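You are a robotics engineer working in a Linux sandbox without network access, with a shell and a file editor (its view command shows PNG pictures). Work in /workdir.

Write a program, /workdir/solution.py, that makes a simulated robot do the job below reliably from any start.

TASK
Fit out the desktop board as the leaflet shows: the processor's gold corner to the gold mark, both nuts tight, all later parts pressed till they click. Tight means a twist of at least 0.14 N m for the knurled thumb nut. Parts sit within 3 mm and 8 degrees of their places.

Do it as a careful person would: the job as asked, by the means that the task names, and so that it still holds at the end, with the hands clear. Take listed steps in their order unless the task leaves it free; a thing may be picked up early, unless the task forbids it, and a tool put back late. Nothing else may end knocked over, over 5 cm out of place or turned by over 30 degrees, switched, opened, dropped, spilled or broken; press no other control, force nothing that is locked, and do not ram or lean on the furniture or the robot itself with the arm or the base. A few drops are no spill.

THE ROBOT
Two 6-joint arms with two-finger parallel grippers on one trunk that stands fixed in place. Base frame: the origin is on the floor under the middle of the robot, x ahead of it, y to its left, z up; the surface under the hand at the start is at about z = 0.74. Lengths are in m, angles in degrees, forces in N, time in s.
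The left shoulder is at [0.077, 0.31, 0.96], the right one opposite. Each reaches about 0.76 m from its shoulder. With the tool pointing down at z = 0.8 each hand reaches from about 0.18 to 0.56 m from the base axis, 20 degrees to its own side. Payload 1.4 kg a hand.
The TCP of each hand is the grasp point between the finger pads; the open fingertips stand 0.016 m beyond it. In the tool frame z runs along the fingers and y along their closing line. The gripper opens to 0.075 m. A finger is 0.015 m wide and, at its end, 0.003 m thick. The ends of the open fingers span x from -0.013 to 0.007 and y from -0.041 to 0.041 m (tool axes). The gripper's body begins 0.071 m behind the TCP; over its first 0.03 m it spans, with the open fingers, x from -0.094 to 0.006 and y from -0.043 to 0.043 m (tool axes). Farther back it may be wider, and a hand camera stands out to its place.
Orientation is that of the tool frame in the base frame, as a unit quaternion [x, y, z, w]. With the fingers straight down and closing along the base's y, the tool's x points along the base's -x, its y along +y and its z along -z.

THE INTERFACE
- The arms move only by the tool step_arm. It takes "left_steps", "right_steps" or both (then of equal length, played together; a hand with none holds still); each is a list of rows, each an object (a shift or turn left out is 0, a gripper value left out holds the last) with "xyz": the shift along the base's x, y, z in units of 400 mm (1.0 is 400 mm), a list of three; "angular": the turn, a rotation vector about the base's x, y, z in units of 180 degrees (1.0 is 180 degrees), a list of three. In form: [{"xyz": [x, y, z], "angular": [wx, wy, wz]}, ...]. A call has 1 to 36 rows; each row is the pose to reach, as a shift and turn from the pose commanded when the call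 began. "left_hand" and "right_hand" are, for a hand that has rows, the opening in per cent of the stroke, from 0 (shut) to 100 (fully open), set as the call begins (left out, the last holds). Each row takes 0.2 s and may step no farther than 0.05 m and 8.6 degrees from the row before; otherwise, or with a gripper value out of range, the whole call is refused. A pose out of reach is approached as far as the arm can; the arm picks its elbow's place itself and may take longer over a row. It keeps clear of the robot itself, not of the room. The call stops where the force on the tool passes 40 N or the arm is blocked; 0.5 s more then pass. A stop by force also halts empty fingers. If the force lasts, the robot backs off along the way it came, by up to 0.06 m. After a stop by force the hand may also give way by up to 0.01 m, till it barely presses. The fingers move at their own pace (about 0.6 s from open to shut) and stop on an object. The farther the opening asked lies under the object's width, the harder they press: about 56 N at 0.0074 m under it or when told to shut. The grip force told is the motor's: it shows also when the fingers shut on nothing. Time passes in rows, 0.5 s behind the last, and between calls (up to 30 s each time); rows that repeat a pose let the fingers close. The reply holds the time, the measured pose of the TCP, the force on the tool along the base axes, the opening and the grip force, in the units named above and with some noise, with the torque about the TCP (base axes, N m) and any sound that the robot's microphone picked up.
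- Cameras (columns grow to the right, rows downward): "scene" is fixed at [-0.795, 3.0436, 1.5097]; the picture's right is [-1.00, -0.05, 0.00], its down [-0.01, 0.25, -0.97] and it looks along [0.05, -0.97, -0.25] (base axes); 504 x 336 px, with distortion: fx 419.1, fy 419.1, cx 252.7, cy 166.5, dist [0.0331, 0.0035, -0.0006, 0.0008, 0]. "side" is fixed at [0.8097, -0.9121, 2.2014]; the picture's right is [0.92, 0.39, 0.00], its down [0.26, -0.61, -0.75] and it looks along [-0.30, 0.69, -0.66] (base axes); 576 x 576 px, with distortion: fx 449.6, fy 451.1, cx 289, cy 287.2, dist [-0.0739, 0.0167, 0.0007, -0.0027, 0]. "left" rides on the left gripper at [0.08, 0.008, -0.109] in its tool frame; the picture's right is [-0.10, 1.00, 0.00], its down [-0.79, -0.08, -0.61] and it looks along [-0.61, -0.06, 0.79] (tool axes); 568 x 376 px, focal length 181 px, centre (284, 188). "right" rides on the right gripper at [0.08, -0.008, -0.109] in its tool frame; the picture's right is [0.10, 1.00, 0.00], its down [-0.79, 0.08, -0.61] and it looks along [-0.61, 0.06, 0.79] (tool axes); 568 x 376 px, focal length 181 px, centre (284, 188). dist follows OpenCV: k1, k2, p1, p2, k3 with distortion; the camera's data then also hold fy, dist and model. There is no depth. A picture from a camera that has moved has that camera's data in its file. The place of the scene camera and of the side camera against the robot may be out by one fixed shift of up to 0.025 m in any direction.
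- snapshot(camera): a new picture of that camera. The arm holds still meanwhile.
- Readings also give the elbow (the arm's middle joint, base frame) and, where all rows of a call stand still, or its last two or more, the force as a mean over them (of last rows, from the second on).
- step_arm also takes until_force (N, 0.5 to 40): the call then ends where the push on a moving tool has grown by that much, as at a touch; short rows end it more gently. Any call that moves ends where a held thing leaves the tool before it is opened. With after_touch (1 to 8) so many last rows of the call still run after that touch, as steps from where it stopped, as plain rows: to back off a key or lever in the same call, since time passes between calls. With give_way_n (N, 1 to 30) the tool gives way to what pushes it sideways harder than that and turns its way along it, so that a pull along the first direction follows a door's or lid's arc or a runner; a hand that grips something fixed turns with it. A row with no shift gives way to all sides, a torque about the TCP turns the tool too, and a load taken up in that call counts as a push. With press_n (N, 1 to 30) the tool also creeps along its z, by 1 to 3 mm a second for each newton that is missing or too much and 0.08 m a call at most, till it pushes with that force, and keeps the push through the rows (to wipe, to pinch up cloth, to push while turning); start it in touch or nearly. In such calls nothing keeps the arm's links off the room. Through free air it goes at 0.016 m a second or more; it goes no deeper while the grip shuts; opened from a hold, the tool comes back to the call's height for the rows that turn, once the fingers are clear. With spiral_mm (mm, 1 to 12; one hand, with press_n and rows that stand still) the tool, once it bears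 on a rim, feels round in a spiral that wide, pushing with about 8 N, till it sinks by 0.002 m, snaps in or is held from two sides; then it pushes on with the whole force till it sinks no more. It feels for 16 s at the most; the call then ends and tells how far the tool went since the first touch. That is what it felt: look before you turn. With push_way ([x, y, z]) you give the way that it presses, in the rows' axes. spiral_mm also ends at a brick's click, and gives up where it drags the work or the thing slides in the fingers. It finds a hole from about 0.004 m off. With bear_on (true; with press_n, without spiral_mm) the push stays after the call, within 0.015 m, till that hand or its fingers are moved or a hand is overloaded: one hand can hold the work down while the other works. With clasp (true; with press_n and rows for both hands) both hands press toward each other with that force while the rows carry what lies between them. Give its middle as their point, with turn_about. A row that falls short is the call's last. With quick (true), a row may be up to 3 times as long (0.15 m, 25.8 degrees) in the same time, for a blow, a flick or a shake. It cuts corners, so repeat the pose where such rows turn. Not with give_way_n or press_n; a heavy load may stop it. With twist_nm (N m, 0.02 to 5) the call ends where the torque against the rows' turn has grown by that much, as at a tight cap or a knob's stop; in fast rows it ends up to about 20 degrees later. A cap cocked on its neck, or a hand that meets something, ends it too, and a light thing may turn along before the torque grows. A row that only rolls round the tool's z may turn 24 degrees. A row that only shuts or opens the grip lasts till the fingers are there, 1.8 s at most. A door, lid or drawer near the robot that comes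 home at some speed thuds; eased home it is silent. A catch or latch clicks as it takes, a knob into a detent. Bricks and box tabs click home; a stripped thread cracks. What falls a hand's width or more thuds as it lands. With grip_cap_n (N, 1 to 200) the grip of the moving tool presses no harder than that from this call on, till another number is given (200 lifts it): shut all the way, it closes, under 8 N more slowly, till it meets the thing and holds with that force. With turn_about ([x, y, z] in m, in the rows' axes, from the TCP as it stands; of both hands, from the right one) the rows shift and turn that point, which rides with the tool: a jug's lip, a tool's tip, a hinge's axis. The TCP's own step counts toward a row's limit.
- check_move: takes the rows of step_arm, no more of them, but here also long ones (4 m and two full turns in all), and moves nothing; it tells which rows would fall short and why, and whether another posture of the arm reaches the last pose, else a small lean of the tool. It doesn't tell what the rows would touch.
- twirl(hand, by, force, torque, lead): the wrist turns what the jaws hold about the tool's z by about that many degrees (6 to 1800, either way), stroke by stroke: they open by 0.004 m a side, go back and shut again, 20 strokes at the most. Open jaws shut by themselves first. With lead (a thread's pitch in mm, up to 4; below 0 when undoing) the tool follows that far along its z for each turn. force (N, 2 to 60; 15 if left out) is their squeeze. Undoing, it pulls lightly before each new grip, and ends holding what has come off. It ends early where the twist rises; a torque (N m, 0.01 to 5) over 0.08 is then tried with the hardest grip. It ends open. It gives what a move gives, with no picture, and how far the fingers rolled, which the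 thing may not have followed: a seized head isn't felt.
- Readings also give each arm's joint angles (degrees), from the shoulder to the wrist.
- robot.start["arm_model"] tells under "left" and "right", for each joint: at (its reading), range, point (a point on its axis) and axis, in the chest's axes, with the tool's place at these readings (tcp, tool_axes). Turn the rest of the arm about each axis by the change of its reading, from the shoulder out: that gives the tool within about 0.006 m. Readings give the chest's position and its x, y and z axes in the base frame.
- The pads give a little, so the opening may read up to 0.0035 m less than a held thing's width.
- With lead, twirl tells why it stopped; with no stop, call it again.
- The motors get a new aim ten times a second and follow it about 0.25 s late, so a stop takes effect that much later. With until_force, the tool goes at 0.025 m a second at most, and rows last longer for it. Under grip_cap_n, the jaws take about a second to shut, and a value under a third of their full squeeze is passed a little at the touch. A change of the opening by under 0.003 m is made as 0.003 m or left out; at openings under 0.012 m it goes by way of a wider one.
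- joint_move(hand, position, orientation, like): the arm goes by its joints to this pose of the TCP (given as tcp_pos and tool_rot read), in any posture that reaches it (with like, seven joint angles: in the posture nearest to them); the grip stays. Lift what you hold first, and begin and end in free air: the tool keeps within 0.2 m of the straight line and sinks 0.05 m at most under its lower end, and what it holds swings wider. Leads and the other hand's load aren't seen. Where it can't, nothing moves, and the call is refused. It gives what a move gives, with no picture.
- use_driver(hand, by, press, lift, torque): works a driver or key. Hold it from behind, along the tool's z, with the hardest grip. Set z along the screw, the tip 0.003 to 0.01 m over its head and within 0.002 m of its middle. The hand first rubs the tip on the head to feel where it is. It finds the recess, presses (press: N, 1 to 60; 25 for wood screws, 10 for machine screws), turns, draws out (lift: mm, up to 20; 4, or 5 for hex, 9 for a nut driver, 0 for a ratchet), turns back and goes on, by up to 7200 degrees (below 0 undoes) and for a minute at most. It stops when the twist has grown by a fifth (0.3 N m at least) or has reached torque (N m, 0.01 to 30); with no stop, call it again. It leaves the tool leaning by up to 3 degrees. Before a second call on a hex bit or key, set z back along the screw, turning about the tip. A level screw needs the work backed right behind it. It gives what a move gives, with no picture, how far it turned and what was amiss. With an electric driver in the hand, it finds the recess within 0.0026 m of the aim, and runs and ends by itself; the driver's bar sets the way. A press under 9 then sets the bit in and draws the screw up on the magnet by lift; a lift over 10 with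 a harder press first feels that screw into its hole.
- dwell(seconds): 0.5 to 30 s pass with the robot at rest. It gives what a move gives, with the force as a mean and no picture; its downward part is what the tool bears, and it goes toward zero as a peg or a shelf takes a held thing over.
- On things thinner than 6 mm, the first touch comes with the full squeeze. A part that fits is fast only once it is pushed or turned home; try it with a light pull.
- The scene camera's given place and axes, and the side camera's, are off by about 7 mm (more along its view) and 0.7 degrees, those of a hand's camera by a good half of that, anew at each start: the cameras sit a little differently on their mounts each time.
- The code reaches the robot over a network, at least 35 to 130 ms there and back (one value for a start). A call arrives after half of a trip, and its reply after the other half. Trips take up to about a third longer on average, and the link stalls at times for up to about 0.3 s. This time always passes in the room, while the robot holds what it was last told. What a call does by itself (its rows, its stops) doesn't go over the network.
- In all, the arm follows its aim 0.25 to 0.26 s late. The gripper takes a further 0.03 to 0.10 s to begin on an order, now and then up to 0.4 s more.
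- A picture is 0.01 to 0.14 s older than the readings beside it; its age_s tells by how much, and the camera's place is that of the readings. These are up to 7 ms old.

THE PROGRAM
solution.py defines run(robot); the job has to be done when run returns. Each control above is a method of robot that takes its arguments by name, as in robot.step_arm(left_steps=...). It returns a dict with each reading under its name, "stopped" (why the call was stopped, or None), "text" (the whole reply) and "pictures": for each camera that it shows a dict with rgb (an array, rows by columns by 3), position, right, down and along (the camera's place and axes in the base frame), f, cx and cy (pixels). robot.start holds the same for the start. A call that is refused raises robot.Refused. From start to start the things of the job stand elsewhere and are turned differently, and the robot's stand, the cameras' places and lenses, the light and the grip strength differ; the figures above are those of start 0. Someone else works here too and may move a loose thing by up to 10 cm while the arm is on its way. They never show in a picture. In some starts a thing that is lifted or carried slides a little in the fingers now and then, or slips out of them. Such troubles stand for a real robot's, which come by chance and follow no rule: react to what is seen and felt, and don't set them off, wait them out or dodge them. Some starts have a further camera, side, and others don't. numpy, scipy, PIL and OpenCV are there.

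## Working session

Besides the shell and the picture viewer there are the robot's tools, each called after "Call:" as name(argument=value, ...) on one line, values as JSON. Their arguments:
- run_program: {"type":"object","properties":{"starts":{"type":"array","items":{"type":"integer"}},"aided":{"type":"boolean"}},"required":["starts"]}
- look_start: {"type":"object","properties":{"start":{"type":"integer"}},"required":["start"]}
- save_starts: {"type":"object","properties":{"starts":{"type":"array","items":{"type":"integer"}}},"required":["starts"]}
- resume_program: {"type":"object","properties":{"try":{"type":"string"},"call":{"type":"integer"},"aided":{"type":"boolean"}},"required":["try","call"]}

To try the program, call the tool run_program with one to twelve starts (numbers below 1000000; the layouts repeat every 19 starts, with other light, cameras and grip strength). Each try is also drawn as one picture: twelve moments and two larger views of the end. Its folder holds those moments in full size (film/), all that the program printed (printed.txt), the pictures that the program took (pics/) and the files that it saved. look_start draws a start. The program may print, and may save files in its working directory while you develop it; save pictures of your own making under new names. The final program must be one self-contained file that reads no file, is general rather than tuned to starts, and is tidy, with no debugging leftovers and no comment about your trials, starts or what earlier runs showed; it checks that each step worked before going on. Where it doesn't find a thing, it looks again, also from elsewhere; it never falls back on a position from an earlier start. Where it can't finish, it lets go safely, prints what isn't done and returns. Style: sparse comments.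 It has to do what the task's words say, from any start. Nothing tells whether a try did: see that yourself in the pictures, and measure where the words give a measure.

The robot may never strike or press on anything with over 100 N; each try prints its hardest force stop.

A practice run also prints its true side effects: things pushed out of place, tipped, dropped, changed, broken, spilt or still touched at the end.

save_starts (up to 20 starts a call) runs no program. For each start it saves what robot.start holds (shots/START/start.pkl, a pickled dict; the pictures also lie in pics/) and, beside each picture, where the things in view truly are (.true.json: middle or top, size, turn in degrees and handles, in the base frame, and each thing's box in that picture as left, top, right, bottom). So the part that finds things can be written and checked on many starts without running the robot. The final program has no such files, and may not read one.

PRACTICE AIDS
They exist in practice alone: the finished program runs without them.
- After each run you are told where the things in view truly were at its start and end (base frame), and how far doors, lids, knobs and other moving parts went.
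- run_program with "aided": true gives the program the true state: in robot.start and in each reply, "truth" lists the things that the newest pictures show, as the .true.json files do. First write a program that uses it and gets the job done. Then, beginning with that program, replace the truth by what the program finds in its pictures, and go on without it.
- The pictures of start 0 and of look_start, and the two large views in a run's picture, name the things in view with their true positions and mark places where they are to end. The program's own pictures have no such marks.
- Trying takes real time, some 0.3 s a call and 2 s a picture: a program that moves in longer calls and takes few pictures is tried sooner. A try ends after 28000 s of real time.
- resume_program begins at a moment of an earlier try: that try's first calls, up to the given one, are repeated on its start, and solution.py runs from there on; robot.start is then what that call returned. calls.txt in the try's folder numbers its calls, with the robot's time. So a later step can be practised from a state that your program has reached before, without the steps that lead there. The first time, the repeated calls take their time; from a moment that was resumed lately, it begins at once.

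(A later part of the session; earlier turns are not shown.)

```bash
cd /workdir && cat src/m_hand.py src/n_look.py
```

```text
# ---------------------------------------------------------------- moving a hand

SHUT = 0.00005


class Stuck(Exception):
    """A step can't be finished."""


class Slipped(Exception):
    """A part has left the fingers."""

    def __init__(self, hand):
        super().__init__()
        self.hand = hand


class Hand(Arm):
    """An arm with its gripper, camera and load, in true terms."""

    RUN = DEG * np.array([1.2, 2.5, 2.2, 2.2, 2, 2])
    SIGNS = np.array(list(itertools.product((1, -1), repeat=6)))
    ROOM = 0.018

    def __init__(self, robot, side, cal):
        super().__init__(robot, side)
        self.cal, self.part, self.grasp = cal, None, None
        self.droop, self.runs, self.cast = np.zeros(6), 0, np.ones(3)
        self.parking = ik(side, pose(pointing(35 * SIDE[side] * DEG), (0.27, 0.45 * SIDE[side], 0.98)))[0]

    @property
    def tool(self):
        return self.cal.tool(self.side, self.q, self.lag)

    def tools(self, path):
        """Roughly the tool's poses along a path of readings."""
        error = self.cal.error(self.side, path[len(path) // 2])
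        return shifted(fk(self.side, path + error), self.cal.base(self.side))

    @property
    def load(self):
        """The pose of the held part."""
        return self.tool @ self.grasp.G[0]

    def balls(self, opening=None):
        balls = hand_balls(self.opening if opening is None else opening)
        if self.part is None:
            return balls
        return np.vstack([balls, np.pad(apply(self.grasp.G[0], self.part.kind.hull), ((0, 0), (0, 1)))])

    def room(self, path, terrain, opening=None, berth=0):
        """The distance from things and, less a berth, from the other arm, along a path of readings."""
        tools, balls, other = self.tools(path), self.balls(opening), self.other
        links = np.pad(link_balls(self.side, path), ((0, 0), (0, 0), (0, 1)), constant_values=LINK_RADIUS)
        own = np.concatenate([np.dstack([apply(tools, balls[::3, :3]), np.tile(balls[::3, 3], (len(path), 1))]), links], 1)
        gaps = np.minimum(np.minimum(*hand_distance(apply(inv(other.tool), own[..., :3]), other.opening)),
                          norm(own[..., None, :3] - link_balls(other.side, other.q)).min(-1) - LINK_RADIUS)
        if other.part is not None:
            gaps = np.minimum(gaps, norm(own[..., None, :3] - apply(other.tool, other.balls()[-60::3, :3])).min(-1))
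        mast = norm(own[..., :2]) - own[..., 3] - 0.09
        return np.min([terrain.headroom(tools, balls), (gaps - own[..., 3]).min(1) - berth, mast.min(1)], 0)

    def play(self, path, opening=None, **options):
        reply = super().play(path, opening, **options)
        if self.part is not None and opening is None and (self.opening < SHUT or 'left the' in (reply['stopped'] or '')):
            raise Slipped(self)
        return reply

    def follow(self, aims, **options):
        path = [self.aim]
        for aim in np.clip(aims, LOW - 1.5 * DEG, HIGH + 1.5 * DEG):
            path += self.ramp(path[-1], aim)
        return self.play(path[1:], **options)

    def drive(self, aims, **options):
        """Goes through some aims. The other hand makes way if it is idle and the robot finds it too near."""
        reply, other = self.follow(aims, **options), self.other
        if 'other arm' in reply['text'] and self.part is not None and other.part is None:
            away = (shoulder(other.side) - other.tool[:3, 3]) * (1, 1, 0)
            other.follow(other.ahead(other.line(other.tool, shifted(other.tool, 0.03 * away / norm(away) + 0.02 * Z), 0.012)))
            reply = self.follow(aims[-1:], **options)
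        return reply

    def ahead(self, path):
        """The aims that lead the joints along a path against their friction."""
        sag, band = friction(self.side, path[0])
        pull, aims = np.clip((self.aim - self.q - self.droop - sag) / band, -1, 1), []
        for before, q in zip(path, path[1:]):
            pull = np.where(abs(q - before) < 0.02 * DEG, pull, np.sign(q - before))
            aims.append(self.aim_for(q, pull))
        return aims

    def aim_for(self, q, pull=0):
        sag, band = friction(self.side, q)
        return q + self.droop + sag + pull * band

    def line(self, start, end, step):
        """Readings along the straight way between two poses."""
        change = difference(end, start)
        shares = np.linspace(0, 1, 2 + int(max(norm(change[:3]) / step, norm(change[3:]) / (5 * DEG))))
        poses = np.array([moved(start, change * share) for share in shares])
        path = self.cal.reach(self.side, poses)[0]
        fixes = [self.cal.readings(self.side, poses[k]) - path[k] for k in (0, -1)]
        return path + fixes[0] + np.outer(shares, fixes[1] - fixes[0])

    def glide(self, T, step=0.008, **options):
        path = self.line(self.tool, T, step)
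        path[0] = self.q
        return self.drive(self.ahead(path), **options)

    def way_up(self, q, terrain, opening):
        """Readings from q upward to where the hand is well clear of everything."""
        start = self.tools(q[None])[0]
        for lean in (0, 0.5, 1.5):
            inward = (shoulder(self.side) - start[:3, 3]) * (1, 1, 0)
            path, reach = self.cal.reach(self.side, shifted(start, np.outer(np.arange(12) * 0.015, Z + lean * inward)))
            path += q - path[0]
            clear = terrain.headroom(self.tools(path), self.balls(opening)) > self.ROOM + 0.002
            if clear.any() and (reach[1:clear.argmax() + 1] > 0).all():
                return path[:clear.argmax() + 1]
        return path[:3]

    def route(self, start, goal, terrain, opening):
        """Readings from start to goal that keep clear, by way of others if need be."""
        def free(a, b):
            path = np.linspace(a, b, 3 + int(abs(b - a) @ (0.55, 0.55, 0.4, 0.25, 0.25, 0.15) / 0.02))
            return self.room(path, terrain, opening).min() > needed

        needed = min(self.ROOM, self.room(np.array([start, goal]), terrain, opening).min() - 0.002)
        if free(start, goal):
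            return [start, goal]
        chance = np.random.default_rng(0)
        rise = DEG * np.array([0, -22, 8, 0, 0, 0])
        for size in np.linspace(0.2, 3, 70):
            shake = chance.normal(size=(2, 6)) * DEG * (8, 5, 8, 10, 10, 15) * size
            ends = [start + (goal - start) * share for share in np.sort(chance.uniform(-0.1, 1.1, 2))]
            vias = np.clip(ends + rise * min(size, 1.3) + shake, np.maximum(LOW, -115 * DEG) + 8 * DEG, HIGH - 8 * DEG)
            if self.room(vias, terrain, opening).min() > needed and free(start, vias[0]) and free(vias[1], goal) and free(*vias):
                return [start, *vias, goal]
        raise Stuck('the %s arm finds no free way' % self.side)

    def travel(self, goal, terrain, opening=None):
        """Goes to a pose, or to joint readings, over everything on the way."""
        goal = goal if goal.ndim == 1 else self.cal.readings(self.side, goal)
        widest, self.droop, self.runs = max(self.opening, opening or 0), np.zeros(6), 0
        up, down = self.way_up(self.q, terrain, self.opening), self.way_up(goal, terrain, widest)[::-1]
        across = self.route(up[-1], down[0], terrain, widest)
        aims = self.ahead([*up, *across[1:], *down[1:]])
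        if opening is not None and len(up) > 1:
            self.drive(aims[:len(up) - 1], rest=0)
            aims = aims[len(up) - 1:]
        if self.drive(aims, opening=opening, rest=5)['stopped']:
            raise Stuck('the %s arm met something on its way' % self.side)
        if self.adrift:
            self.stay()

    def park(self, terrain):
        if abs(self.q - self.parking).max() > 8 * DEG:
            self.travel(self.parking, terrain)

    def run_in(self, T, terrain, way=-Z, length=0.0):
        """Comes to a pose along a way. Each joint takes a run at it, since short moves stick."""
        if self.adrift:
            self.stay()
            self.droop, self.runs = np.zeros(6), 0
        path = self.line(shifted(T, -way * length), T, 0.004)
        moving = abs(path[-1] - path[0]) > 1 * DEG
        path[:, ~moving] = path[-1, ~moving]
        trend = self.cal.readings(self.side, T) - self.cal.readings(self.side, shifted(T, -way * max(length, 0.01)))
        signs = self.SIGNS[((self.SIGNS * trend > 0) | ~(moving | (np.arange(6) == 1) & (way[2] < -0.9))).all(1)]
        runs = signs * np.maximum(self.RUN - abs(path[-1] - path[0]), 0.3 * self.RUN)
        tools = self.tools((path[0] - runs[:, None] * np.array([0.3, 0.6, 1])[:, None]).reshape(-1, 6))
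        room = terrain.clearance(tools, self.balls()).reshape(len(runs), 3)
        back = tools[2::3, :3, 3] - T[:3, 3]
        cost = norm(np.cross(back, way)) + 0.5 * back @ way - 4 * np.minimum(room - (0.002, 0.004, 0.006), 0).sum(1)
        best = np.argmin(cost + (path[0, 2] - runs[:, 2] < LOW[2]))
        path += self.cal.readings(self.side, T, signs[best]) - path[-1]
        start = path[0] - runs[best]
        path = [*np.linspace(start, path[0], 5)[1:], *path[1:][:100 * bool(length)]]
        self.drive(self.ahead([self.q, start - runs[best] * 0.2]) * 2 + [self.aim_for(q, signs[best]) for q in path], rest=3)
        note('run', self.side, path[-1], self.q, signs[best], self.aim, self.part and self.part.kind.name)
        self.runs, self.adrift = self.runs + 1, self.adrift or abs(self.droop).max() > 1.9 * DEG
        self.droop = np.clip(self.droop + np.clip(path[-1] - self.q, -1.5 * DEG, 1.5 * DEG) / min(self.runs + 1, 4), -2 * DEG, 2 * DEG)

    def bearing(self, force, point, q):
        """The aim with which the arm, at the readings q, bears on a point with a force."""
        return self.aim_for(q) + jacobian(self.side, q, point)[:3].T @ force / STIFFNESS

    def push(self, force, point, q):
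        """Presses down. What goes beyond the joints' lawful lag is left to the robot's own pressing."""
        lag = abs(self.bearing(-Z, point, q) - self.aim_for(q)).max()
        own = min(force, 10 * DEG / lag)
        self.drive(np.linspace(self.aim, self.bearing(-own * Z, point, q), 4)[1:])
        if own < force:
            self.play([self.aim] * 6, press_n=min(force + 3, 30), push_way=[0, 0, -1])

    def press(self, point, q, clicks):
        """Presses harder and harder till there has been a click."""
        for force in (16, 22, 28):
            if self.clicks == clicks:
                self.push(force, point, q)
                note('push', force, self.peak, self.clicks - clicks)

    def shove(self, force, point, q):
        """A short push, for a force that the joints aren't allowed to keep up."""
        self.push(20, point, q)
        self.drive([self.bearing(-force * Z, point, q)], rest=0)
        note('shove', force, self.peak)

    def relax(self, point):
        """Takes the force off but for a light touch."""
        self.drive(np.linspace(self.aim, self.bearing(-3 * Z, point, self.q), 4)[1:])

    def sink(self, height, point):
        """Lowers a point with the shoulder alone, which leaves the other joints as they are."""
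        shoulder_only = np.eye(6)[1]
        goal = self.q - shoulder_only * height / jacobian(self.side, self.q, point)[2, 1]
        self.drive([self.aim_for(q, shoulder_only) for q in np.linspace(self.q, goal, 4)[1:]])
        return goal

    def grip(self, opening, **options):
        self.play([self.aim], opening=opening, **options)

    def shut(self):
        """Closes the fingers. Tells whether they press on something."""
        for _ in range(3):
            self.grip(0)
            if self.reply[self.side + '_finger_force'] > 15:
                return self.opening > SHUT
        return False

    def look(self):
        view, other = self.picture(), self.other
        view.other = other.tool, other.opening, link_balls(other.side, other.q)
        self.frame(view)
        return view

    def frame(self, view):
        """Places a picture's camera by the present calibration, and masks what it shows of the arms."""
        view.doubt = self.cal.predict(view)
        if view.board is not None:
            view.camera = self.cal.board @ inv(view.board)
            view.tool = view.camera @ inv(self.cal.mount(self.side))
        tool, opening, links = view.other
        view.hand = [(fingers(view.opening), view.tool), (fingers(opening), tool)]
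        corners = 0.04 * np.array(list(itertools.product((-1, 1), repeat=3)))
        bodies = bodies_of([(palm(opening), tool), (CAMERA_CASE, tool)]) + [centre + corners for centre in links]
        bodies = [body for body in bodies if apply(inv(view.camera), body)[:, 2].min() > 0]
        view.blocked = outline_mask(view.camera, bodies + bodies_of([(palm(view.opening), view.tool)]), 3)
        balance(view, self.cast, self.cal.board)
        self.cast = view.gain


# ---------------------------------------------------------------- looking

def about(T, point, covariance):
    """The covariance of a pose from one about a point, both in the outer axes."""
    A = carry(T[:3, 3] - point)
    return A @ covariance @ A.T


def lying_doubt(part, T, across, up, tilt, yaw):
    return about(T, apply(T, part.model.middle), spread(np.array([across, across, up]), np.array([tilt, tilt, yaw])))


class Lookout:
    """Both hands as carriers of cameras."""

    def __init__(self, robot):
        self.cal = Calibration({side: nominal_mount(side) for side in SIDE})
        self.hands = {side: Hand(robot, side, self.cal) for side in SIDE}
        for side, hand in self.hands.items():
            hand.other = self.hands[OTHER[side]]
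        self.steps, self.scene, self.watching = leaflet(), None, False
        self.kinds = [kind for step in self.steps for kind in step]

    def go(self, hand, T, terrain, opening=None):
        self.watching = False
        hand.other.park(terrain)
        hand.travel(T, terrain, opening)

    def sight_fingers(self, view):
        """Tells the calibration where the camera sits, from the fingers in its picture."""
        camera, blocked = view.camera, view.blocked
        view.camera, view.blocked = self.cal.mount(view.side), blocked | (np.arange(HEIGHT) >= 232)[:, None]
        fit = Fit(fingers(view.opening), np.eye(4), spread(8, 0.8), [view],
                  rounds=(1, 1) if self.cal.fingers[view.side] else (3, 2, 1, 1))
        if fit.share > 0.6:
            noise = np.linalg.inv(fit.information + np.linalg.inv(spread(30, 5))) + spread(0.2, 0.2)
            self.cal.add_fingers(view.side, inv(view.camera) @ fit.T, np.linalg.inv(noise))
            self.cal.solve()
        view.camera, view.blocked = camera, blocked

    def sight_board(self, hand):
        """Takes a picture for the calibration and for finding things."""
        view, cal = hand.look(), self.cal
        self.sight_fingers(view)
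        hand.frame(view)
        if cal.sightings[hand.side]:
            fit = Fit(BOARD, cal.board, 4 * view.doubt, [view], view.hand, (2, 1, 1))
        else:
            fit = max((Fit(BOARD, cal.board, view.doubt, [view], view.hand, (3, 2, 2, 1, 1), T)
                       for T in search_board(view)[:2] + [cal.board]), key=lambda f: f.share)
        note('sight', hand.side, fit.share, fit.count)
        if fit.share > 0.55 and fit.count > 60:
            cal.add_board(view, fit)
            view.board = inv(view.camera) @ fit.T
            cal.solve(3)
        return view

    def board_in(self, hand, view):
        """The board's pose as this picture shows it."""
        scene = self.scene
        held = [(h.part.model, h.load) for h in self.hands.values() if h.part is not None]
        fit = Fit(BOARD, scene.board, 4 * view.doubt + spread(0.5, 0.1), [view], view.hand + held + scene.things(), (2, 1, 1))
        note('board', fit.share, fit.count, difference(fit.T, scene.board))
        return fit

    def look(self, hand):
        """A picture taken in free air, which also serves the calibration."""
        view = hand.look()
        fit = self.board_in(hand, view)
        if fit.share > 0.6 and fit.count > 150:
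            self.cal.add_board(view, fit)
            self.cal.solve(1)
            hand.frame(view)
        return view

    def viewpoints(self, hand, terrain, target, distance):
        """Free poses of the tool that show a place, each with its readings and the cost of its distance and posture."""
        radial, mount = np.arctan2(*(target - shoulder(hand.side))[1::-1]), self.cal.mount(hand.side)
        yaw, tilt, roll, right, down, far = np.random.default_rng(0).uniform(
            (-50 * DEG, -20 * DEG, -108 * DEG, -0.8, -0.75, 0), (50 * DEG, 70 * DEG, 108 * DEG, 0.8, -0.2, 1), (12000, 6)).T
        R, far = pointing(radial + yaw, tilt, roll), 1 + 1.3 * far ** 2
        sight = (R @ mount[:3, :3] @ np.c_[right, down, 1 + 0 * far][..., None])[..., 0]
        sight /= norm(sight)[:, None]
        T = pose(R, target - sight * (distance * far)[:, None] - R @ mount[:3, 3])
        q, room = self.cal.reach(hand.side, T)
        cost = 2 * (far - 1) + 0.6 * right ** 2 + 2 * (down + 0.3) ** 2 + 0.1 * norm(q - hand.q) + 0.1 * abs(roll)
        ok = np.flatnonzero(room > 6 * DEG)
        ok = ok[terrain.headroom(T[ok], hand.balls(0.075)[::2]) > hand.ROOM + 0.001]
        return T[ok], q[ok], cost[ok], sight[ok]

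    def viewpoint(self, hand, terrain, target, distance, unlike=(), along=Z):
        """The cost and the tool's pose for a steep, free view of a place, unlike some others and fairly along an axis."""
        T, _, cost, sight = self.viewpoints(hand, terrain, target, distance)
        ray = target - sight[:, None] * np.linspace(0.03, distance, 25)[:, None]
        cost = cost + 4 * (1 + sight[:, 2]) + 3 * (terrain.distance(ray).min(1) < 0.003) + 6 * lack(abs(sight @ along), 0.75)
        for view in unlike:
            cost += 3 * lack(norm(target - sight * distance - view.camera[:3, 3]), distance)
        return (cost.min(), T[cost.argmin()]) if len(cost) else (np.inf, None)

    def crossing_view(self, holder, tool, terrain, unlike=()):
        """The other tool's pose for a view of the held part that adds the most to the holder's own, if there is one."""
        hand, kind, load = holder.other, holder.part.kind, tool @ holder.grasp.G[0]
        target, mount = apply(load, kind.model.middle * (1, 1, 0.7)), self.cal.mount(holder.other.side)
        T, q, cost, sight = self.viewpoints(hand, terrain, target, 0.13 + 0.5 * kind.radius)
        own = target - (tool @ self.cal.mount(holder.side))[:3, 3]
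        cost = cost / 2 - np.log(1.01 - (sight @ own / norm(own)) ** 2) + 2 * lack(-sight[:, 2], 0.5)
        for other in unlike:
            cost += 4 * lack(norm((T @ mount)[:, :3, 3] - (other @ mount)[:3, 3]), 0.12)
        ok = np.argsort(cost)
        ok = ok[hand.room(q[ok], terrain, 0.075, 0.028) > hand.ROOM][:600] if len(ok) else ok
        seen = in_view(kind, load, (T[ok] @ mount)[:, :3, 3], [(tool, holder.opening)], terrain)
        return T[ok[np.argmin(cost[ok] - 2 * np.log(seen + 0.01))]] if len(ok) else None

    def table_places(self, side):
        return apply(self.cal.board, np.array([(0.12, 0.2, 0), (0.2, 0.3, 0), (0.08, 0.37, 0), (-0.16, 0.33, 0), (-0.17, 0.1, 0)]) * (1, SIDE[side], 1))

    def survey(self):
        cal, views = self.cal, []
        overhead = Terrain([], 0.83)
        self.hands['left'].drive([self.hands['left'].parking])
        for side in ('right', 'left'):
            hand, s = self.hands[side], SIDE[side]
            hand.travel(pose(pointing(-15 * s * DEG, 25 * DEG), (0.44, 0.09 * s - 0.05, 0.95)), overhead)
            views.append(self.sight_board(hand))
            for yaw, tilt, roll, (x, y, z) in ((45, 10, -50, (-0.07, 0.07, 0.9)), (10, 45, 20, (0.05, 0.09, 0.9)),
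                                               (30, 15, 80, (-0.08, 0.1, 0.91))):
                T = pose(pointing(-s * yaw * DEG, tilt * DEG, -s * roll * DEG), cal.board[:3, 3] * (1, 1, 0) + (x, s * y, z))
                while cal.reach(side, T)[1] < 6 * DEG:
                    T = shifted(T, 0.03 * (shoulder(side) - T[:3, 3]) * (1, 1, 0))
                hand.travel(T, overhead)
                views.append(self.sight_board(hand))
            if len(cal.sightings[side]) < 2:
                raise Stuck('the board was not found')
            terrain = Terrain([(Model([box((160, 400), 640, (0, 300), WHITE)]), cal.board)], 0.825)
            for place in self.table_places(side):
                hand.travel(self.viewpoint(hand, terrain, place, 0.22)[1], terrain)
                views.append(self.sight_board(hand))
            hand.park(terrain)
        for view in views:
            self.hands[view.side].frame(view)
        self.scene = Scene(cal.board, self.kinds, views)
        self.take_stock(views)

    def take_stock(self, views):
        """Finds all loose parts anew, with closer looks at what is in doubt or was out of sight."""
        scene, visited = self.scene, [np.zeros(3)]
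        loose = [part for part in scene.parts if part.state == 'loose']
        for rounds in range(3):
            scene.find(loose, views)
            places = [part.middle for part in loose if part.T is not None and part.trust < 0.45]
            if any(part.trust < 0.3 for part in loose):
                places += scene.unexplained(views)
            before = len(views)
            note('stock', ' '.join('%s(%d,%d)%.2f' % (p.kind.name[:6], *p.middle[:2] * 1e3, p.trust) if p.T is not None else p.kind.name + '?' for p in loose))
            for place in sorted(places, key=lambda p: p[1])[:10 * (rounds < 2)]:
                if norm(np.array(visited) - place).min() > 0.045:
                    visited.append(place)
                    views = views + self.glance(place, 0.16)
            if len(views) == before:
                break

    def glance(self, place, distance, *wishes):
        """A picture of a place from close by, with the free hand that sees it best, as a list of one or none."""
        terrain = self.scene.terrain()
        (_, T), hand = min(((self.viewpoint(hand, terrain, place, distance, *wishes), hand) for hand in self.hands.values()
                            if hand.part is None), key=lambda o: o[0][0] + norm(place - shoulder(o[1].side)))
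        if T is None:
            return []
        self.go(hand, T, terrain, 0.075)
        return [self.look(hand)]

    def close_up(self, part, unlike):
        along = part.T[:3, 2] if part.kind.name == 'buzzer' else Z
        return self.glance(part.middle, 0.125 + 0.7 * part.kind.radius, unlike, along)

    def examine(self, part, views):
        """Sets the part's pose from close pictures. Tells whether it is there."""
        scene, kind, around = self.scene, part.kind, self.scene.around([part])
        others, guesses = lambda view: view.hand + around, [(part.T, 1)]
        doubts = {'home': ((3, 0.7, 0.5, 2), (7, 1, 2, 4)), 'astray': ((2, 2, 3, 3), (6, 4, 12, 12)),
                  'loose': ((3, 0.7, 1.5, 6), (5, 1, 4, 12))}[part.state]
        if part.state == 'loose':
            found = scene.search(kind, views, part.middle, 0.006 + 0.15 * kind.radius, scene.hider([part]), 4)
            guesses = [(scene.settle(kind, T), share) for T, _, share in found if share > max(0.12, found[0][2] - 0.25)]
        fits = [(seek(kind, T, *[lying_doubt(part, T, *doubt) for doubt in doubts], views, others), share) for T, share in guesses]
        fits.sort(key=lambda f: -f[0].worth - 0.5 * f[1])
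        note('examine', kind.name, [(f.look, f.share, share) for f, share in fits], fits and fits[0][0].T, view=views[-1], show=[(part.model, f.T) for f, _ in fits])
        if not fits or not fits[0][0].sure or fits[0][0].look + fits[0][1] / 2 < 0.65:
            return False
        part.T = dot_up(kind, fits[0][0].T, views, others)
        return True

    def locate(self, part):
        """Sets the part's pose from close by. Where it isn't found, the search goes wider and wider."""
        scene, views, wider = self.scene, [], 0
        for tries in range(12):
            if part.T is not None:
                close = self.close_up(part, ())
                scene.review(close, part)
                if close and self.examine(part, close):
                    return
                again = self.close_up(part, close)
                if again and self.examine(part, again):
                    return
                views += close + again
                if part.state == 'home' and tries == 0:
                    pad = scene.pads[part.home[0]][1]
                    views += [view for x in (-0.08, 0.08) for view in self.glance(apply(pad, x * X), 0.24)]
                    scene.find_pad(part.home[0], views, scene.grounds(views))
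                    note('pad', difference(scene.pads[part.home[0]][1], pad))
                else:
                    part.decoys += [part.middle] * (part.state == 'loose')
                    part.lose(part.middle if wider == 0 else part.last)
            elif wider == 0 and part.last is not None:
                wider, views = 1, views + self.glance(part.last, 0.26)
            elif wider == 1:
                wider = 2
                for shift in 0.08 * np.array([X, Y, -X, -Y]):
                    views += self.glance(part.last + shift, 0.2)
            else:
                if wider > 3:
                    part.decoys = []
                if wider > 5:
                    break
                self.take_stock([view for side in SIDE for place in self.table_places(side) for view in self.glance(place, 0.22)])
                views, wider = [], wider + 2
            if part.T is None and views:
                scene.find([p for p in scene.parts if p.T is None], views)
                note('refind', part.T)
        raise Stuck('the %s was not found' % part.kind.name)

    def in_hand(self, hand, views, around):
        """Measures how the hand holds its part. The first view is its own."""
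        kind, tool, n = hand.part.kind, views[0].tool, len(views)
        axes, T, others = np.kron(np.eye(2), tool[:3, :3]), tool @ hand.prior, lambda view: view.hand + around
        doubts = [about(T, apply(tool, ANCHOR), axes @ spread(np.array(shift), np.array(angle)) @ axes.T) for shift, angle in (
            ((1.2 * n, 0.4, n), (0.5 * n, 1.5, 0.5 * n)), ((4, 0.6, 4), (3, 7, 3)))]
        fit = seek(kind, T, *doubts, views, others)
        for view in views: note('in hand', '%.2f/%.2f/%.1f' % (fit.look, fit.share, fit.seen) + '!' * fit.surprise, difference(inv(tool) @ fit.T, hand.prior), view=view, show=[(hand.part.model, fit.T)])
        if fit.surprise and not fit.sure:
            hand.grasp.G[0] = hand.prior
            return fit
        righted = dot_up(kind, fit.T, views, others)
        hand.grasp.G[0] = inv(tool) @ righted
        if fit.surprise or righted is not fit.T:
            hand.prior = hand.grasp.G[0].copy()
        return fit

    def watch(self, holder, tool, terrain, unlike=()):
        """Sets the free hand where its camera shows the held part from another side."""
        hand, T = holder.other, self.crossing_view(holder, tool, terrain, unlike)
        note('watch', T)
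        self.watching = T is not None
        if self.watching:
            hand.travel(T, terrain, 0.075)

    def side_views(self, hand, board):
        """The watching hand's picture, if there is one, placed to agree with this pose of the board."""
        if not self.watching:
            return []
        view = hand.other.look()
        fit = self.board_in(hand.other, view)
        shift = board @ inv(fit.T)
        view.camera, view.hand[0] = shift @ view.camera, (view.hand[0][0], shift @ view.tool)
        return [view] * bool(fit.share > 0.5 and fit.count > 80)

    def sight_seat(self, hand, free=False):
        """Measures the held part and the board together. Tells the board's pose and the part's fit."""
        view, scene = self.look(hand) if free else hand.look(), self.scene
        fit = self.board_in(hand, view)
        board = fit.T if fit.share > 0.5 else scene.board
        seated = [(p.model, board @ inv(scene.board) @ p.T) for p in scene.parts if p.state == 'seated']
        return board, self.in_hand(hand, [view] + self.side_views(hand, board), [(BOARD, board)] + seated)
```

```bash
cd /workdir && cat src/o_pick.py
```

```text
# ---------------------------------------------------------------- taking hold

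EASY_REACH, DRAG_FORCE, HIDDEN = 0.63, 4, 0.15


def squared(G, planned):
    """A measured grasp as the closing fingers leave it: centred between them and square to them."""
    miss = planned @ inv(G)
    slip, turned = ANCHOR - apply(miss, ANCHOR), -rotvec(miss[:3, :3])[1]
    return pose(ry(turned), ANCHOR + slip * (1, 0, 1)) @ shifted(planned, -ANCHOR)


class Beside:
    """The room beside a hand that holds a part in the air."""

    def __init__(self, terrain, hand):
        self.terrain, self.hand, self.from_tool, self.from_part = terrain, hand, inv(hand.tool), inv(hand.load)

    def clearance(self, poses, balls):
        points, model = apply(poses, balls[:, :3]), self.hand.part.model
        beyond = abs(apply(self.from_part, points) - model.middle) - (model.high - model.low) / 2
        gaps = np.min([*hand_distance(apply(self.from_tool, points), self.hand.opening), norm(np.maximum(beyond, 0))], 0)
        return np.minimum((gaps - balls[:, 3]).min(1), self.terrain.clearance(poses, balls))

    def way_out(self, T, opening):
        """How far open fingers have to draw back to be clear."""
        depths = np.arange(0.008, 0.06, 0.002)
        swept = np.vstack([opened(FINGER_BALLS, opening * share) for share in (0, 0.5, 1)])
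        clear = self.clearance(T @ pose(p=-np.outer(depths, Z)), swept) > 0.005
        return depths[clear.argmax() if clear.any() else -1]


class Handler(Lookout):
    """Picks parts up, passes them from hand to hand and lays them down."""

    library = {}

    def grasps(self, kind):
        if kind not in self.library:
            self.library = {kind: grasps_of(kind)}
        return self.library[kind]

    def planner(self, part):
        kind, scene = part.kind, self.scene
        return Planner(self.cal, kind, self.grasps(kind), scene.board @ part.seat @ kind.seatings, scene.terrain([part]))

    def widest(self, T, grasp, terrain, least):
        """The widest opening for a grasp that leaves the fingers room."""
        slacks = np.linspace(min(least, grasp.play[0]), grasp.play[0], 6)
        room = terrain.clearance(shifted(T, 0.004 * Z), opened(FINGER_BALLS, grasp.width[0] + slacks))
        return min(grasp.width[0] + slacks[np.argmax(np.minimum(np.minimum(room, 0.006), slacks / 2) + 0.01 * slacks)], 0.075)

    def approach(self, hand, part, grasp, room, way, depth, doubts, around, safe):
        """Brings the open fingers round a part from depth away. Tells whether they got there."""
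        prior, short = part.T, 0
        weights = np.array([1, min(0.005 / max(hand.opening - grasp.width[0], 0.001), 1), 1])
        for tries in range(6):
            view = self.look(hand)
            fit = seek(part.kind, prior, *doubts, [view], lambda v: v.hand + around)
            note('again', '%.2f/%.2f/%.1f' % (fit.look, fit.share, fit.seen) + '!' * fit.surprise, difference(fit.T, prior), view=view, show=[(part.model, fit.T)])
            part.T = fit.T if fit.sure or not fit.surprise else part.T
            if part.kind.apart(part.T, prior)[0] > 0.012 or not safe(fit):
                return False
            T = part.T @ inv(grasp.G[0])
            hand.run_in(T, room, way, depth)
            miss = apply(inv(T) @ hand.tool, ANCHOR) - ANCHOR
            note('arrive', miss)
            if norm(miss * weights) < 0.0015 + 0.0003 * tries:
                return True
            short += (T[:3, :3] @ miss) @ way < -0.003
            hand.glide(shifted(T, -way * (depth + 0.008)), 0.012)
            if short > 2:
                break
        return False

    def close(self, hand, part, grasp, T, over=0.0008):
        """Shuts the fingers on the part at the pose T. Tells whether they hold it at its width."""
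        held = hand.shut()
        note('shut', hand.opening, grasp.width, hand.reply[hand.side + '_finger_force'])
        if not held or not -0.003 - over < hand.opening - grasp.width[0] < over:
            return False
        hand.part, part.state = part, 'held'
        hand.prior = squared(inv(hand.tool) @ T, grasp.G[0])
        hand.grasp = Grasps(hand.prior[None].copy(), grasp.width, grasp.cost, grasp.play)
        return True

    def descend(self, hand, part, grasp, opening, depth):
        """Comes down on a lying part from depth above. Tells whether the fingers got there."""
        terrain = self.scene.terrain()
        self.go(hand, shifted(part.T @ inv(grasp.G[0]), (depth + 0.012) * Z), terrain, opening)
        doubts = [lying_doubt(part, part.T, *doubt) for doubt in ((2, 0.8, 0.7, 1.5), (6, 1, 2, 8))]
        return self.approach(hand, part, grasp, terrain, -Z, depth, doubts, self.scene.around([part]),
                             lambda fit: fit.sure or fit.seen < HIDDEN)

    def lift(self, hand, part, entry, grasp, around, over=0.0008):
        """Comes down on a part as entry says, and lifts it in a grasp. Tells the hand if it then holds the part."""
        kind, terrain, T = part.kind, self.scene.terrain(), part.T @ inv(entry.G[0])
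        opening, depth = self.widest(T, entry, around, PICKING), np.arange(0.008, 0.07, 0.004)
        depth = depth[np.argmax(terrain.clearance(shifted(T, np.outer(depth, Z)), hand_balls(opening + 0.004)) - 0.007 > -depth / 15)]
        depth = max(depth, apply(part.T, kind.hull)[:, 2].max() - apply(T, FINGER_BALLS[:, :3])[:, 2].min() + 0.003)
        note('pick', kind.name, hand.side, T, entry.width[0], opening, depth)
        if not self.descend(hand, part, entry, opening, depth):
            return None
        held = self.close(hand, part, grasp, part.T @ inv(entry.G[0]) @ grasp.G[0], over)
        if not held:
            hand.grip(opening)
        hand.glide(shifted(hand.tool, (depth + 0.012) * Z))
        return hand if held else None

    def pick(self, part, planner):
        """Takes the part from where it lies. Tells the hand that holds it, if one does."""
        grasps, kind, loose = planner.grasps, part.kind, self.scene.loose(part)
        poses = part.T @ kind.twins[:1 if kind.turns else None]
        standing = kind.name == 'video card' and part.state == 'home'
        ways = [grasps] + [grasps.leaning(angle * DEG) for angle in (12, 20, 28) if standing]
        rate = lambda side, choice: rate_stations(self.cal, side, choice, poses, planner.terrain, PICKING, loose)
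        pinches = np.where((grasps.width < 0.0015) & (part.T[2, 2] < 0.9), np.inf, 0)
        rated = {side: np.array([rate(side, way)[0] + way.cost + pinches for way in ways]) for side in SIDE}
        step = planner.best({side: (grasps, rated[side].min(0), planner.ends[side] - grasps.cost) for side in SIDE})
        note('plan', step.cost, step.taker is not None)
        far = min(norm((part.middle - shoulder(side))[:2]) for side in SIDE) - EASY_REACH
        if far > 0.02 and step.cost > min(ends.min() for ends in planner.ends.values()) + 11 and self.drag(part, planner.terrain):
            return None
        if step.side is None:
            return self.move_aside(part, planner.terrain)
        k = np.argmin(abs(grasps.G - step.grasp.G).sum((1, 2)))
        way = ways[rated[step.side][:, k].argmin()]
        part.T = poses[rate(step.side, way[[k]])[1][0]]
        hand = self.lift(self.hands[step.side], part, way[[k]], step.grasp, planner.terrain, 0.0008 if way is grasps else 0.006)
        if hand is None:
            grasps.shun(step.grasp.G[0])
        return hand

    def draggings(self, hand, part, terrain):
        """The ways to draw a part toward a shoulder, each as its cost, the hand, the touch on the part, and the shift."""
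        middle, outline, loose = part.middle, apply(part.T, part.kind.hull), self.scene.loose(part)
        own, floor, home = Terrain([(Model(part.kind.body), part.T)]), outline[:, 2].min(), shoulder(hand.side)
        radial = np.arctan2(*(middle - home)[1::-1])
        R = pointing(*[g.ravel() for g in np.meshgrid(radial + np.arange(-30, 31, 10) * DEG, np.arange(20, 67, 3) * DEG,
                                                      np.arange(-105, 106, 15) * DEG)])
        tips = FINGER_BALLS[(R[:, 2] @ FINGER_BALLS[:, :3].T).argmin(1), :3]
        R, tips = R[tips[:, 2] > 0.014], tips[tips[:, 2] > 0.014]
        for way in rz(radial + np.arange(105, 256, 15) * DEG) @ X:
            shifts = np.outer(np.arange(0.005, 0.111, 0.005), way)
            free = terrain.height(outline + shifts[:, None], 3).max(1) < floor + 0.002
            aside = abs(apply(inv(self.scene.board), outline + shifts[:, None])[..., 1] - self.scene.mat[:, 1].mean()).max(1)
            shifts = shifts[np.cumprod(free & (aside <= max(aside[0], np.ptp(self.scene.mat[:, 1]) / 2 - 0.005))) > 0]
            spots = middle - np.outer(np.arange(-0.02, 0.021, 0.003), way)
            spots[:, 2] = own.height(spots)
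            spots = spots[own.height(spots[:, None] + 0.004 * np.array([X, Y, -X, -Y])).min(1) > outline[:, 2].max() - 0.005]
            left = np.maximum(norm((middle + shifts - home)[:, :2]), EASY_REACH - 0.02)
            if not len(spots) or not len(left) or left.min() > norm((middle - home)[:2]) - 0.012:
                continue
            G = inv(pose(R, spots[:, None] + 0.002 * Z - (R @ tips[..., None])[..., 0])).reshape(-1, 4, 4) @ part.T
            foot = (outline[outline[:, 2] < floor + 0.0015] @ way).max() - spots @ way
            tipping = 5 * lack(foot, 0.008 + 0.7 * (spots[:, 2] - floor)) + 30 * norm((spots - middle)[:, :2])
            touches = Grasps(G, np.zeros(len(G)), np.repeat(tipping, len(R)) + 40 * left.min(), np.zeros(len(G)))
            for share in (0, 1, 0.5):
                T = shifted(part.T, share * shifts[left.argmin()])[None]
                touches.cost = touches.cost + rate_stations(self.cal, hand.side, touches, T, terrain, 0, loose, 1)[0]
                touches = touches[np.argsort(touches.cost)[:np.isfinite(touches.cost).sum()][:300]]
                if not len(touches):
                    break
            else:
                yield touches.cost[0], hand, touches[[0]], shifts[left.argmin()]

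    def drag(self, part, terrain):
        """Draws a far part nearer with the shut fingertips on its top. Tells whether there was a way to try it."""
        found = [way for hand in self.hands.values() for way in self.draggings(hand, part, terrain)]
        if not found:
            return False
        _, hand, touch, shift = min(found, key=lambda f: f[0])
        note('drag', hand.side, _, part.T @ inv(touch.G[0]), shift)
        if self.descend(hand, part, touch, 0, 0.008):
            point = apply(hand.tool, ANCHOR)
            hand.push(DRAG_FORCE, point, hand.sink(0.003, point))
            path = hand.line(hand.tool, shifted(hand.tool, shift), 0.005)
            hand.drive(hand.ahead(path) + np.array([hand.bearing(-DRAG_FORCE * Z, point, q) - hand.aim_for(q) for q in path[1:]]))
            note('dragged', apply(hand.tool, ANCHOR) - point, hand.force)
            part.T = shifted(part.T, (apply(hand.tool, ANCHOR) - point) * (1, 1, 0))
            hand.relax(apply(hand.tool, ANCHOR))
        hand.glide(shifted(hand.tool, 0.025 * Z))
        return True

    def move_aside(self, part, terrain):
        """Takes a part that lies awkwardly in whatever way it can be had, and lays it down within easy reach."""
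        found, middle, corners = [], part.middle, np.vstack([apply(part.T, solid.corners) for solid in part.kind.body])
        yaw, tilt, roll, rise = [g.ravel() for g in np.meshgrid(
            np.arange(-30, 31, 5) * DEG, np.arange(0, 59, 2) * DEG, np.arange(-90, 91, 15) * DEG, np.arange(0, 9, 1.5) * MM)]
        for hand in self.hands.values():
            R = pointing(np.arctan2(*(middle - shoulder(hand.side))[1::-1]) + yaw, tilt, roll)
            width = np.ptp(R[:, :, 1] @ corners.T, axis=1)
            G = inv(pose(R, middle + np.outer(rise - 0.001, Z) - R @ ANCHOR)) @ part.T
            holds = Grasps(G, width, 300 * rise + 60 * width + 6 * abs(R[:, 2, 1]), np.minimum(0.075 - width, 0.016))[width < WIDEST]
            cost = rate_stations(self.cal, hand.side, holds, part.T[None], terrain, PICKING)[0] + holds.cost if len(holds) else []
            found += [(cost[k], hand, holds[[k]]) for k in varied(np.array(cost), 10)[:1]]
        if not found:
            raise Stuck('the %s lies out of reach' % part.kind.name)
        _, hand, hold = min(found, key=lambda f: f[0])
        if self.lift(hand, part, hold, hold, terrain, 0.012):
            self.lay_down(hand)

    def hand_over(self, giver, step, terrain):
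        """Passes the part to the other hand. Tells whether that has taken it."""
        taker, part, scene = giver.other, giver.part, self.scene
        self.go(giver, step.meeting, terrain)
        own = self.in_hand(giver, [giver.look()], scene.around())
        part.T, width, unknown = giver.load, step.taker.width[0], own.covariance * 2
        T, expected = part.T @ inv(step.taker.G[0]), part.T
        opening, room = width + min(HANDING, step.taker.play[0]), Beside(terrain, giver)
        depth = room.way_out(T, opening)
        note('hand over', giver.side, giver.tool, T, width, depth, hands_apart(giver.grasp, step.taker))
        doubt = unknown + about(part.T, part.middle, spread(1.8, 1.2))

        def safe(fit):
            slip = unknown @ np.linalg.solve(doubt, difference(part.T, expected))
            giver.grasp.G[0] = giver.prior = inv(giver.tool) @ moved(expected, slip)
            return (fit.sure or own.sure) and hands_apart(giver.grasp, step.taker)[0] > 0.0008

        if hands_apart(giver.grasp, step.taker)[0] < 0.0008:
            return False
        taker.travel(T @ pose(p=-max(STAND_OFF, depth + 0.015) * Z), terrain, opening)
        taken = (self.approach(taker, part, step.taker, room, T[:3, 2], depth, (doubt, 6 * doubt), scene.around(), safe)
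                 and self.close(taker, part, step.taker, part.T, 0.0015))
        keeper, leaver = (taker, giver) if taken else (giver, taker)
        leaver.part = None
        leaver.grip(giver.grasp.width[0] + min(HANDING, giver.grasp.play[0]) if taken else opening)
        depth = Beside(terrain, keeper).way_out(leaver.tool, leaver.opening)
        leaver.glide(leaver.tool @ pose(p=-max(STAND_OFF, depth + 0.015) * Z))
        leaver.park(terrain)
        return taken

    def release(self, hand, T, terrain, state):
        part, hand.part, hand.droop = hand.part, None, np.zeros(6)
        hand.grip(self.widest(hand.tool, hand.grasp, terrain, LETTING_GO))
        part.T, part.state = T, state
        depth = apply(T, part.kind.hull)[:, 2].max() - apply(hand.tool, FINGER_BALLS[:, :3])[:, 2].min()
        hand.glide(shifted(hand.tool, (depth + 0.02) * Z))

    def lay_down(self, hand):
        """Puts the held part on a free place of the mat or the rack: on a rest if it can, else as low as the fingers allow."""
        scene, kind, terrain, loose = self.scene, hand.part.kind, self.scene.terrain(), self.scene.loose(hand.part)
        spots = apply(scene.board, np.array(list(itertools.product(*[np.arange(*b, 0.025) for b in scene.mat.T], [0]))))
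        spots[:, 2] = terrain.height(spots)
        spots = spots[(terrain.height(spots, -3) < np.minimum(spots[:, 2], TABLE_Z + 0.006) + 0.001) & (spots[:, 0] > 0.33)]
        spots = spots[np.argsort(norm(spots - shoulder(hand.side) * (1, 0.7, 1) - 0.38 * X))[:60]]
        yaws = np.arange(12)[:, None] * 30 * DEG
        usual, others = [np.vstack([kind.lying(rest, yaws, spots).reshape(-1, 4, 4) for rest in rests]) for rests in (kind.rests, RESTS)]
        upright = np.vstack([pose(pointing(yaw, 15 * DEG), spots) for yaw in yaws[:, 0]]) @ hand.grasp.G[0]
        outline = np.vstack([kind.hull, apply(inv(hand.grasp.G[0]), opened(FINGER_BALLS, hand.opening)[:, :3])])
        upright[:, 2, 3] = np.tile(spots[:, 2], 12) - (outline @ upright[0, 2, :3]).min()
        for poses in (usual, others, upright):
            outline = apply(poses, kind.hull[::3])
            poses = poses[(terrain.height(outline, 4).max(1) < outline[..., 2].min(1) + 0.002) & (loose.height(outline, 7).max(1) == 0)]
            if len(poses):
                cost, at = rate_stations(self.cal, hand.side, hand.grasp, shifted(poses, 0.002 * Z), terrain, LETTING_GO, loose)
                if np.isfinite(cost[0]):
                    T = poses[at[0]]
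                    self.go(hand, shifted(T, 0.006 * Z) @ inv(hand.grasp.G[0]), terrain)
                    hand.sink(hand.load[2, 3] - T[2, 3], T[:3, 3])
                    note('lay down', T, hand.load)
                    return self.release(hand, T, terrain, 'loose')
        raise Stuck('there is no place to lay the %s down' % kind.name)
```

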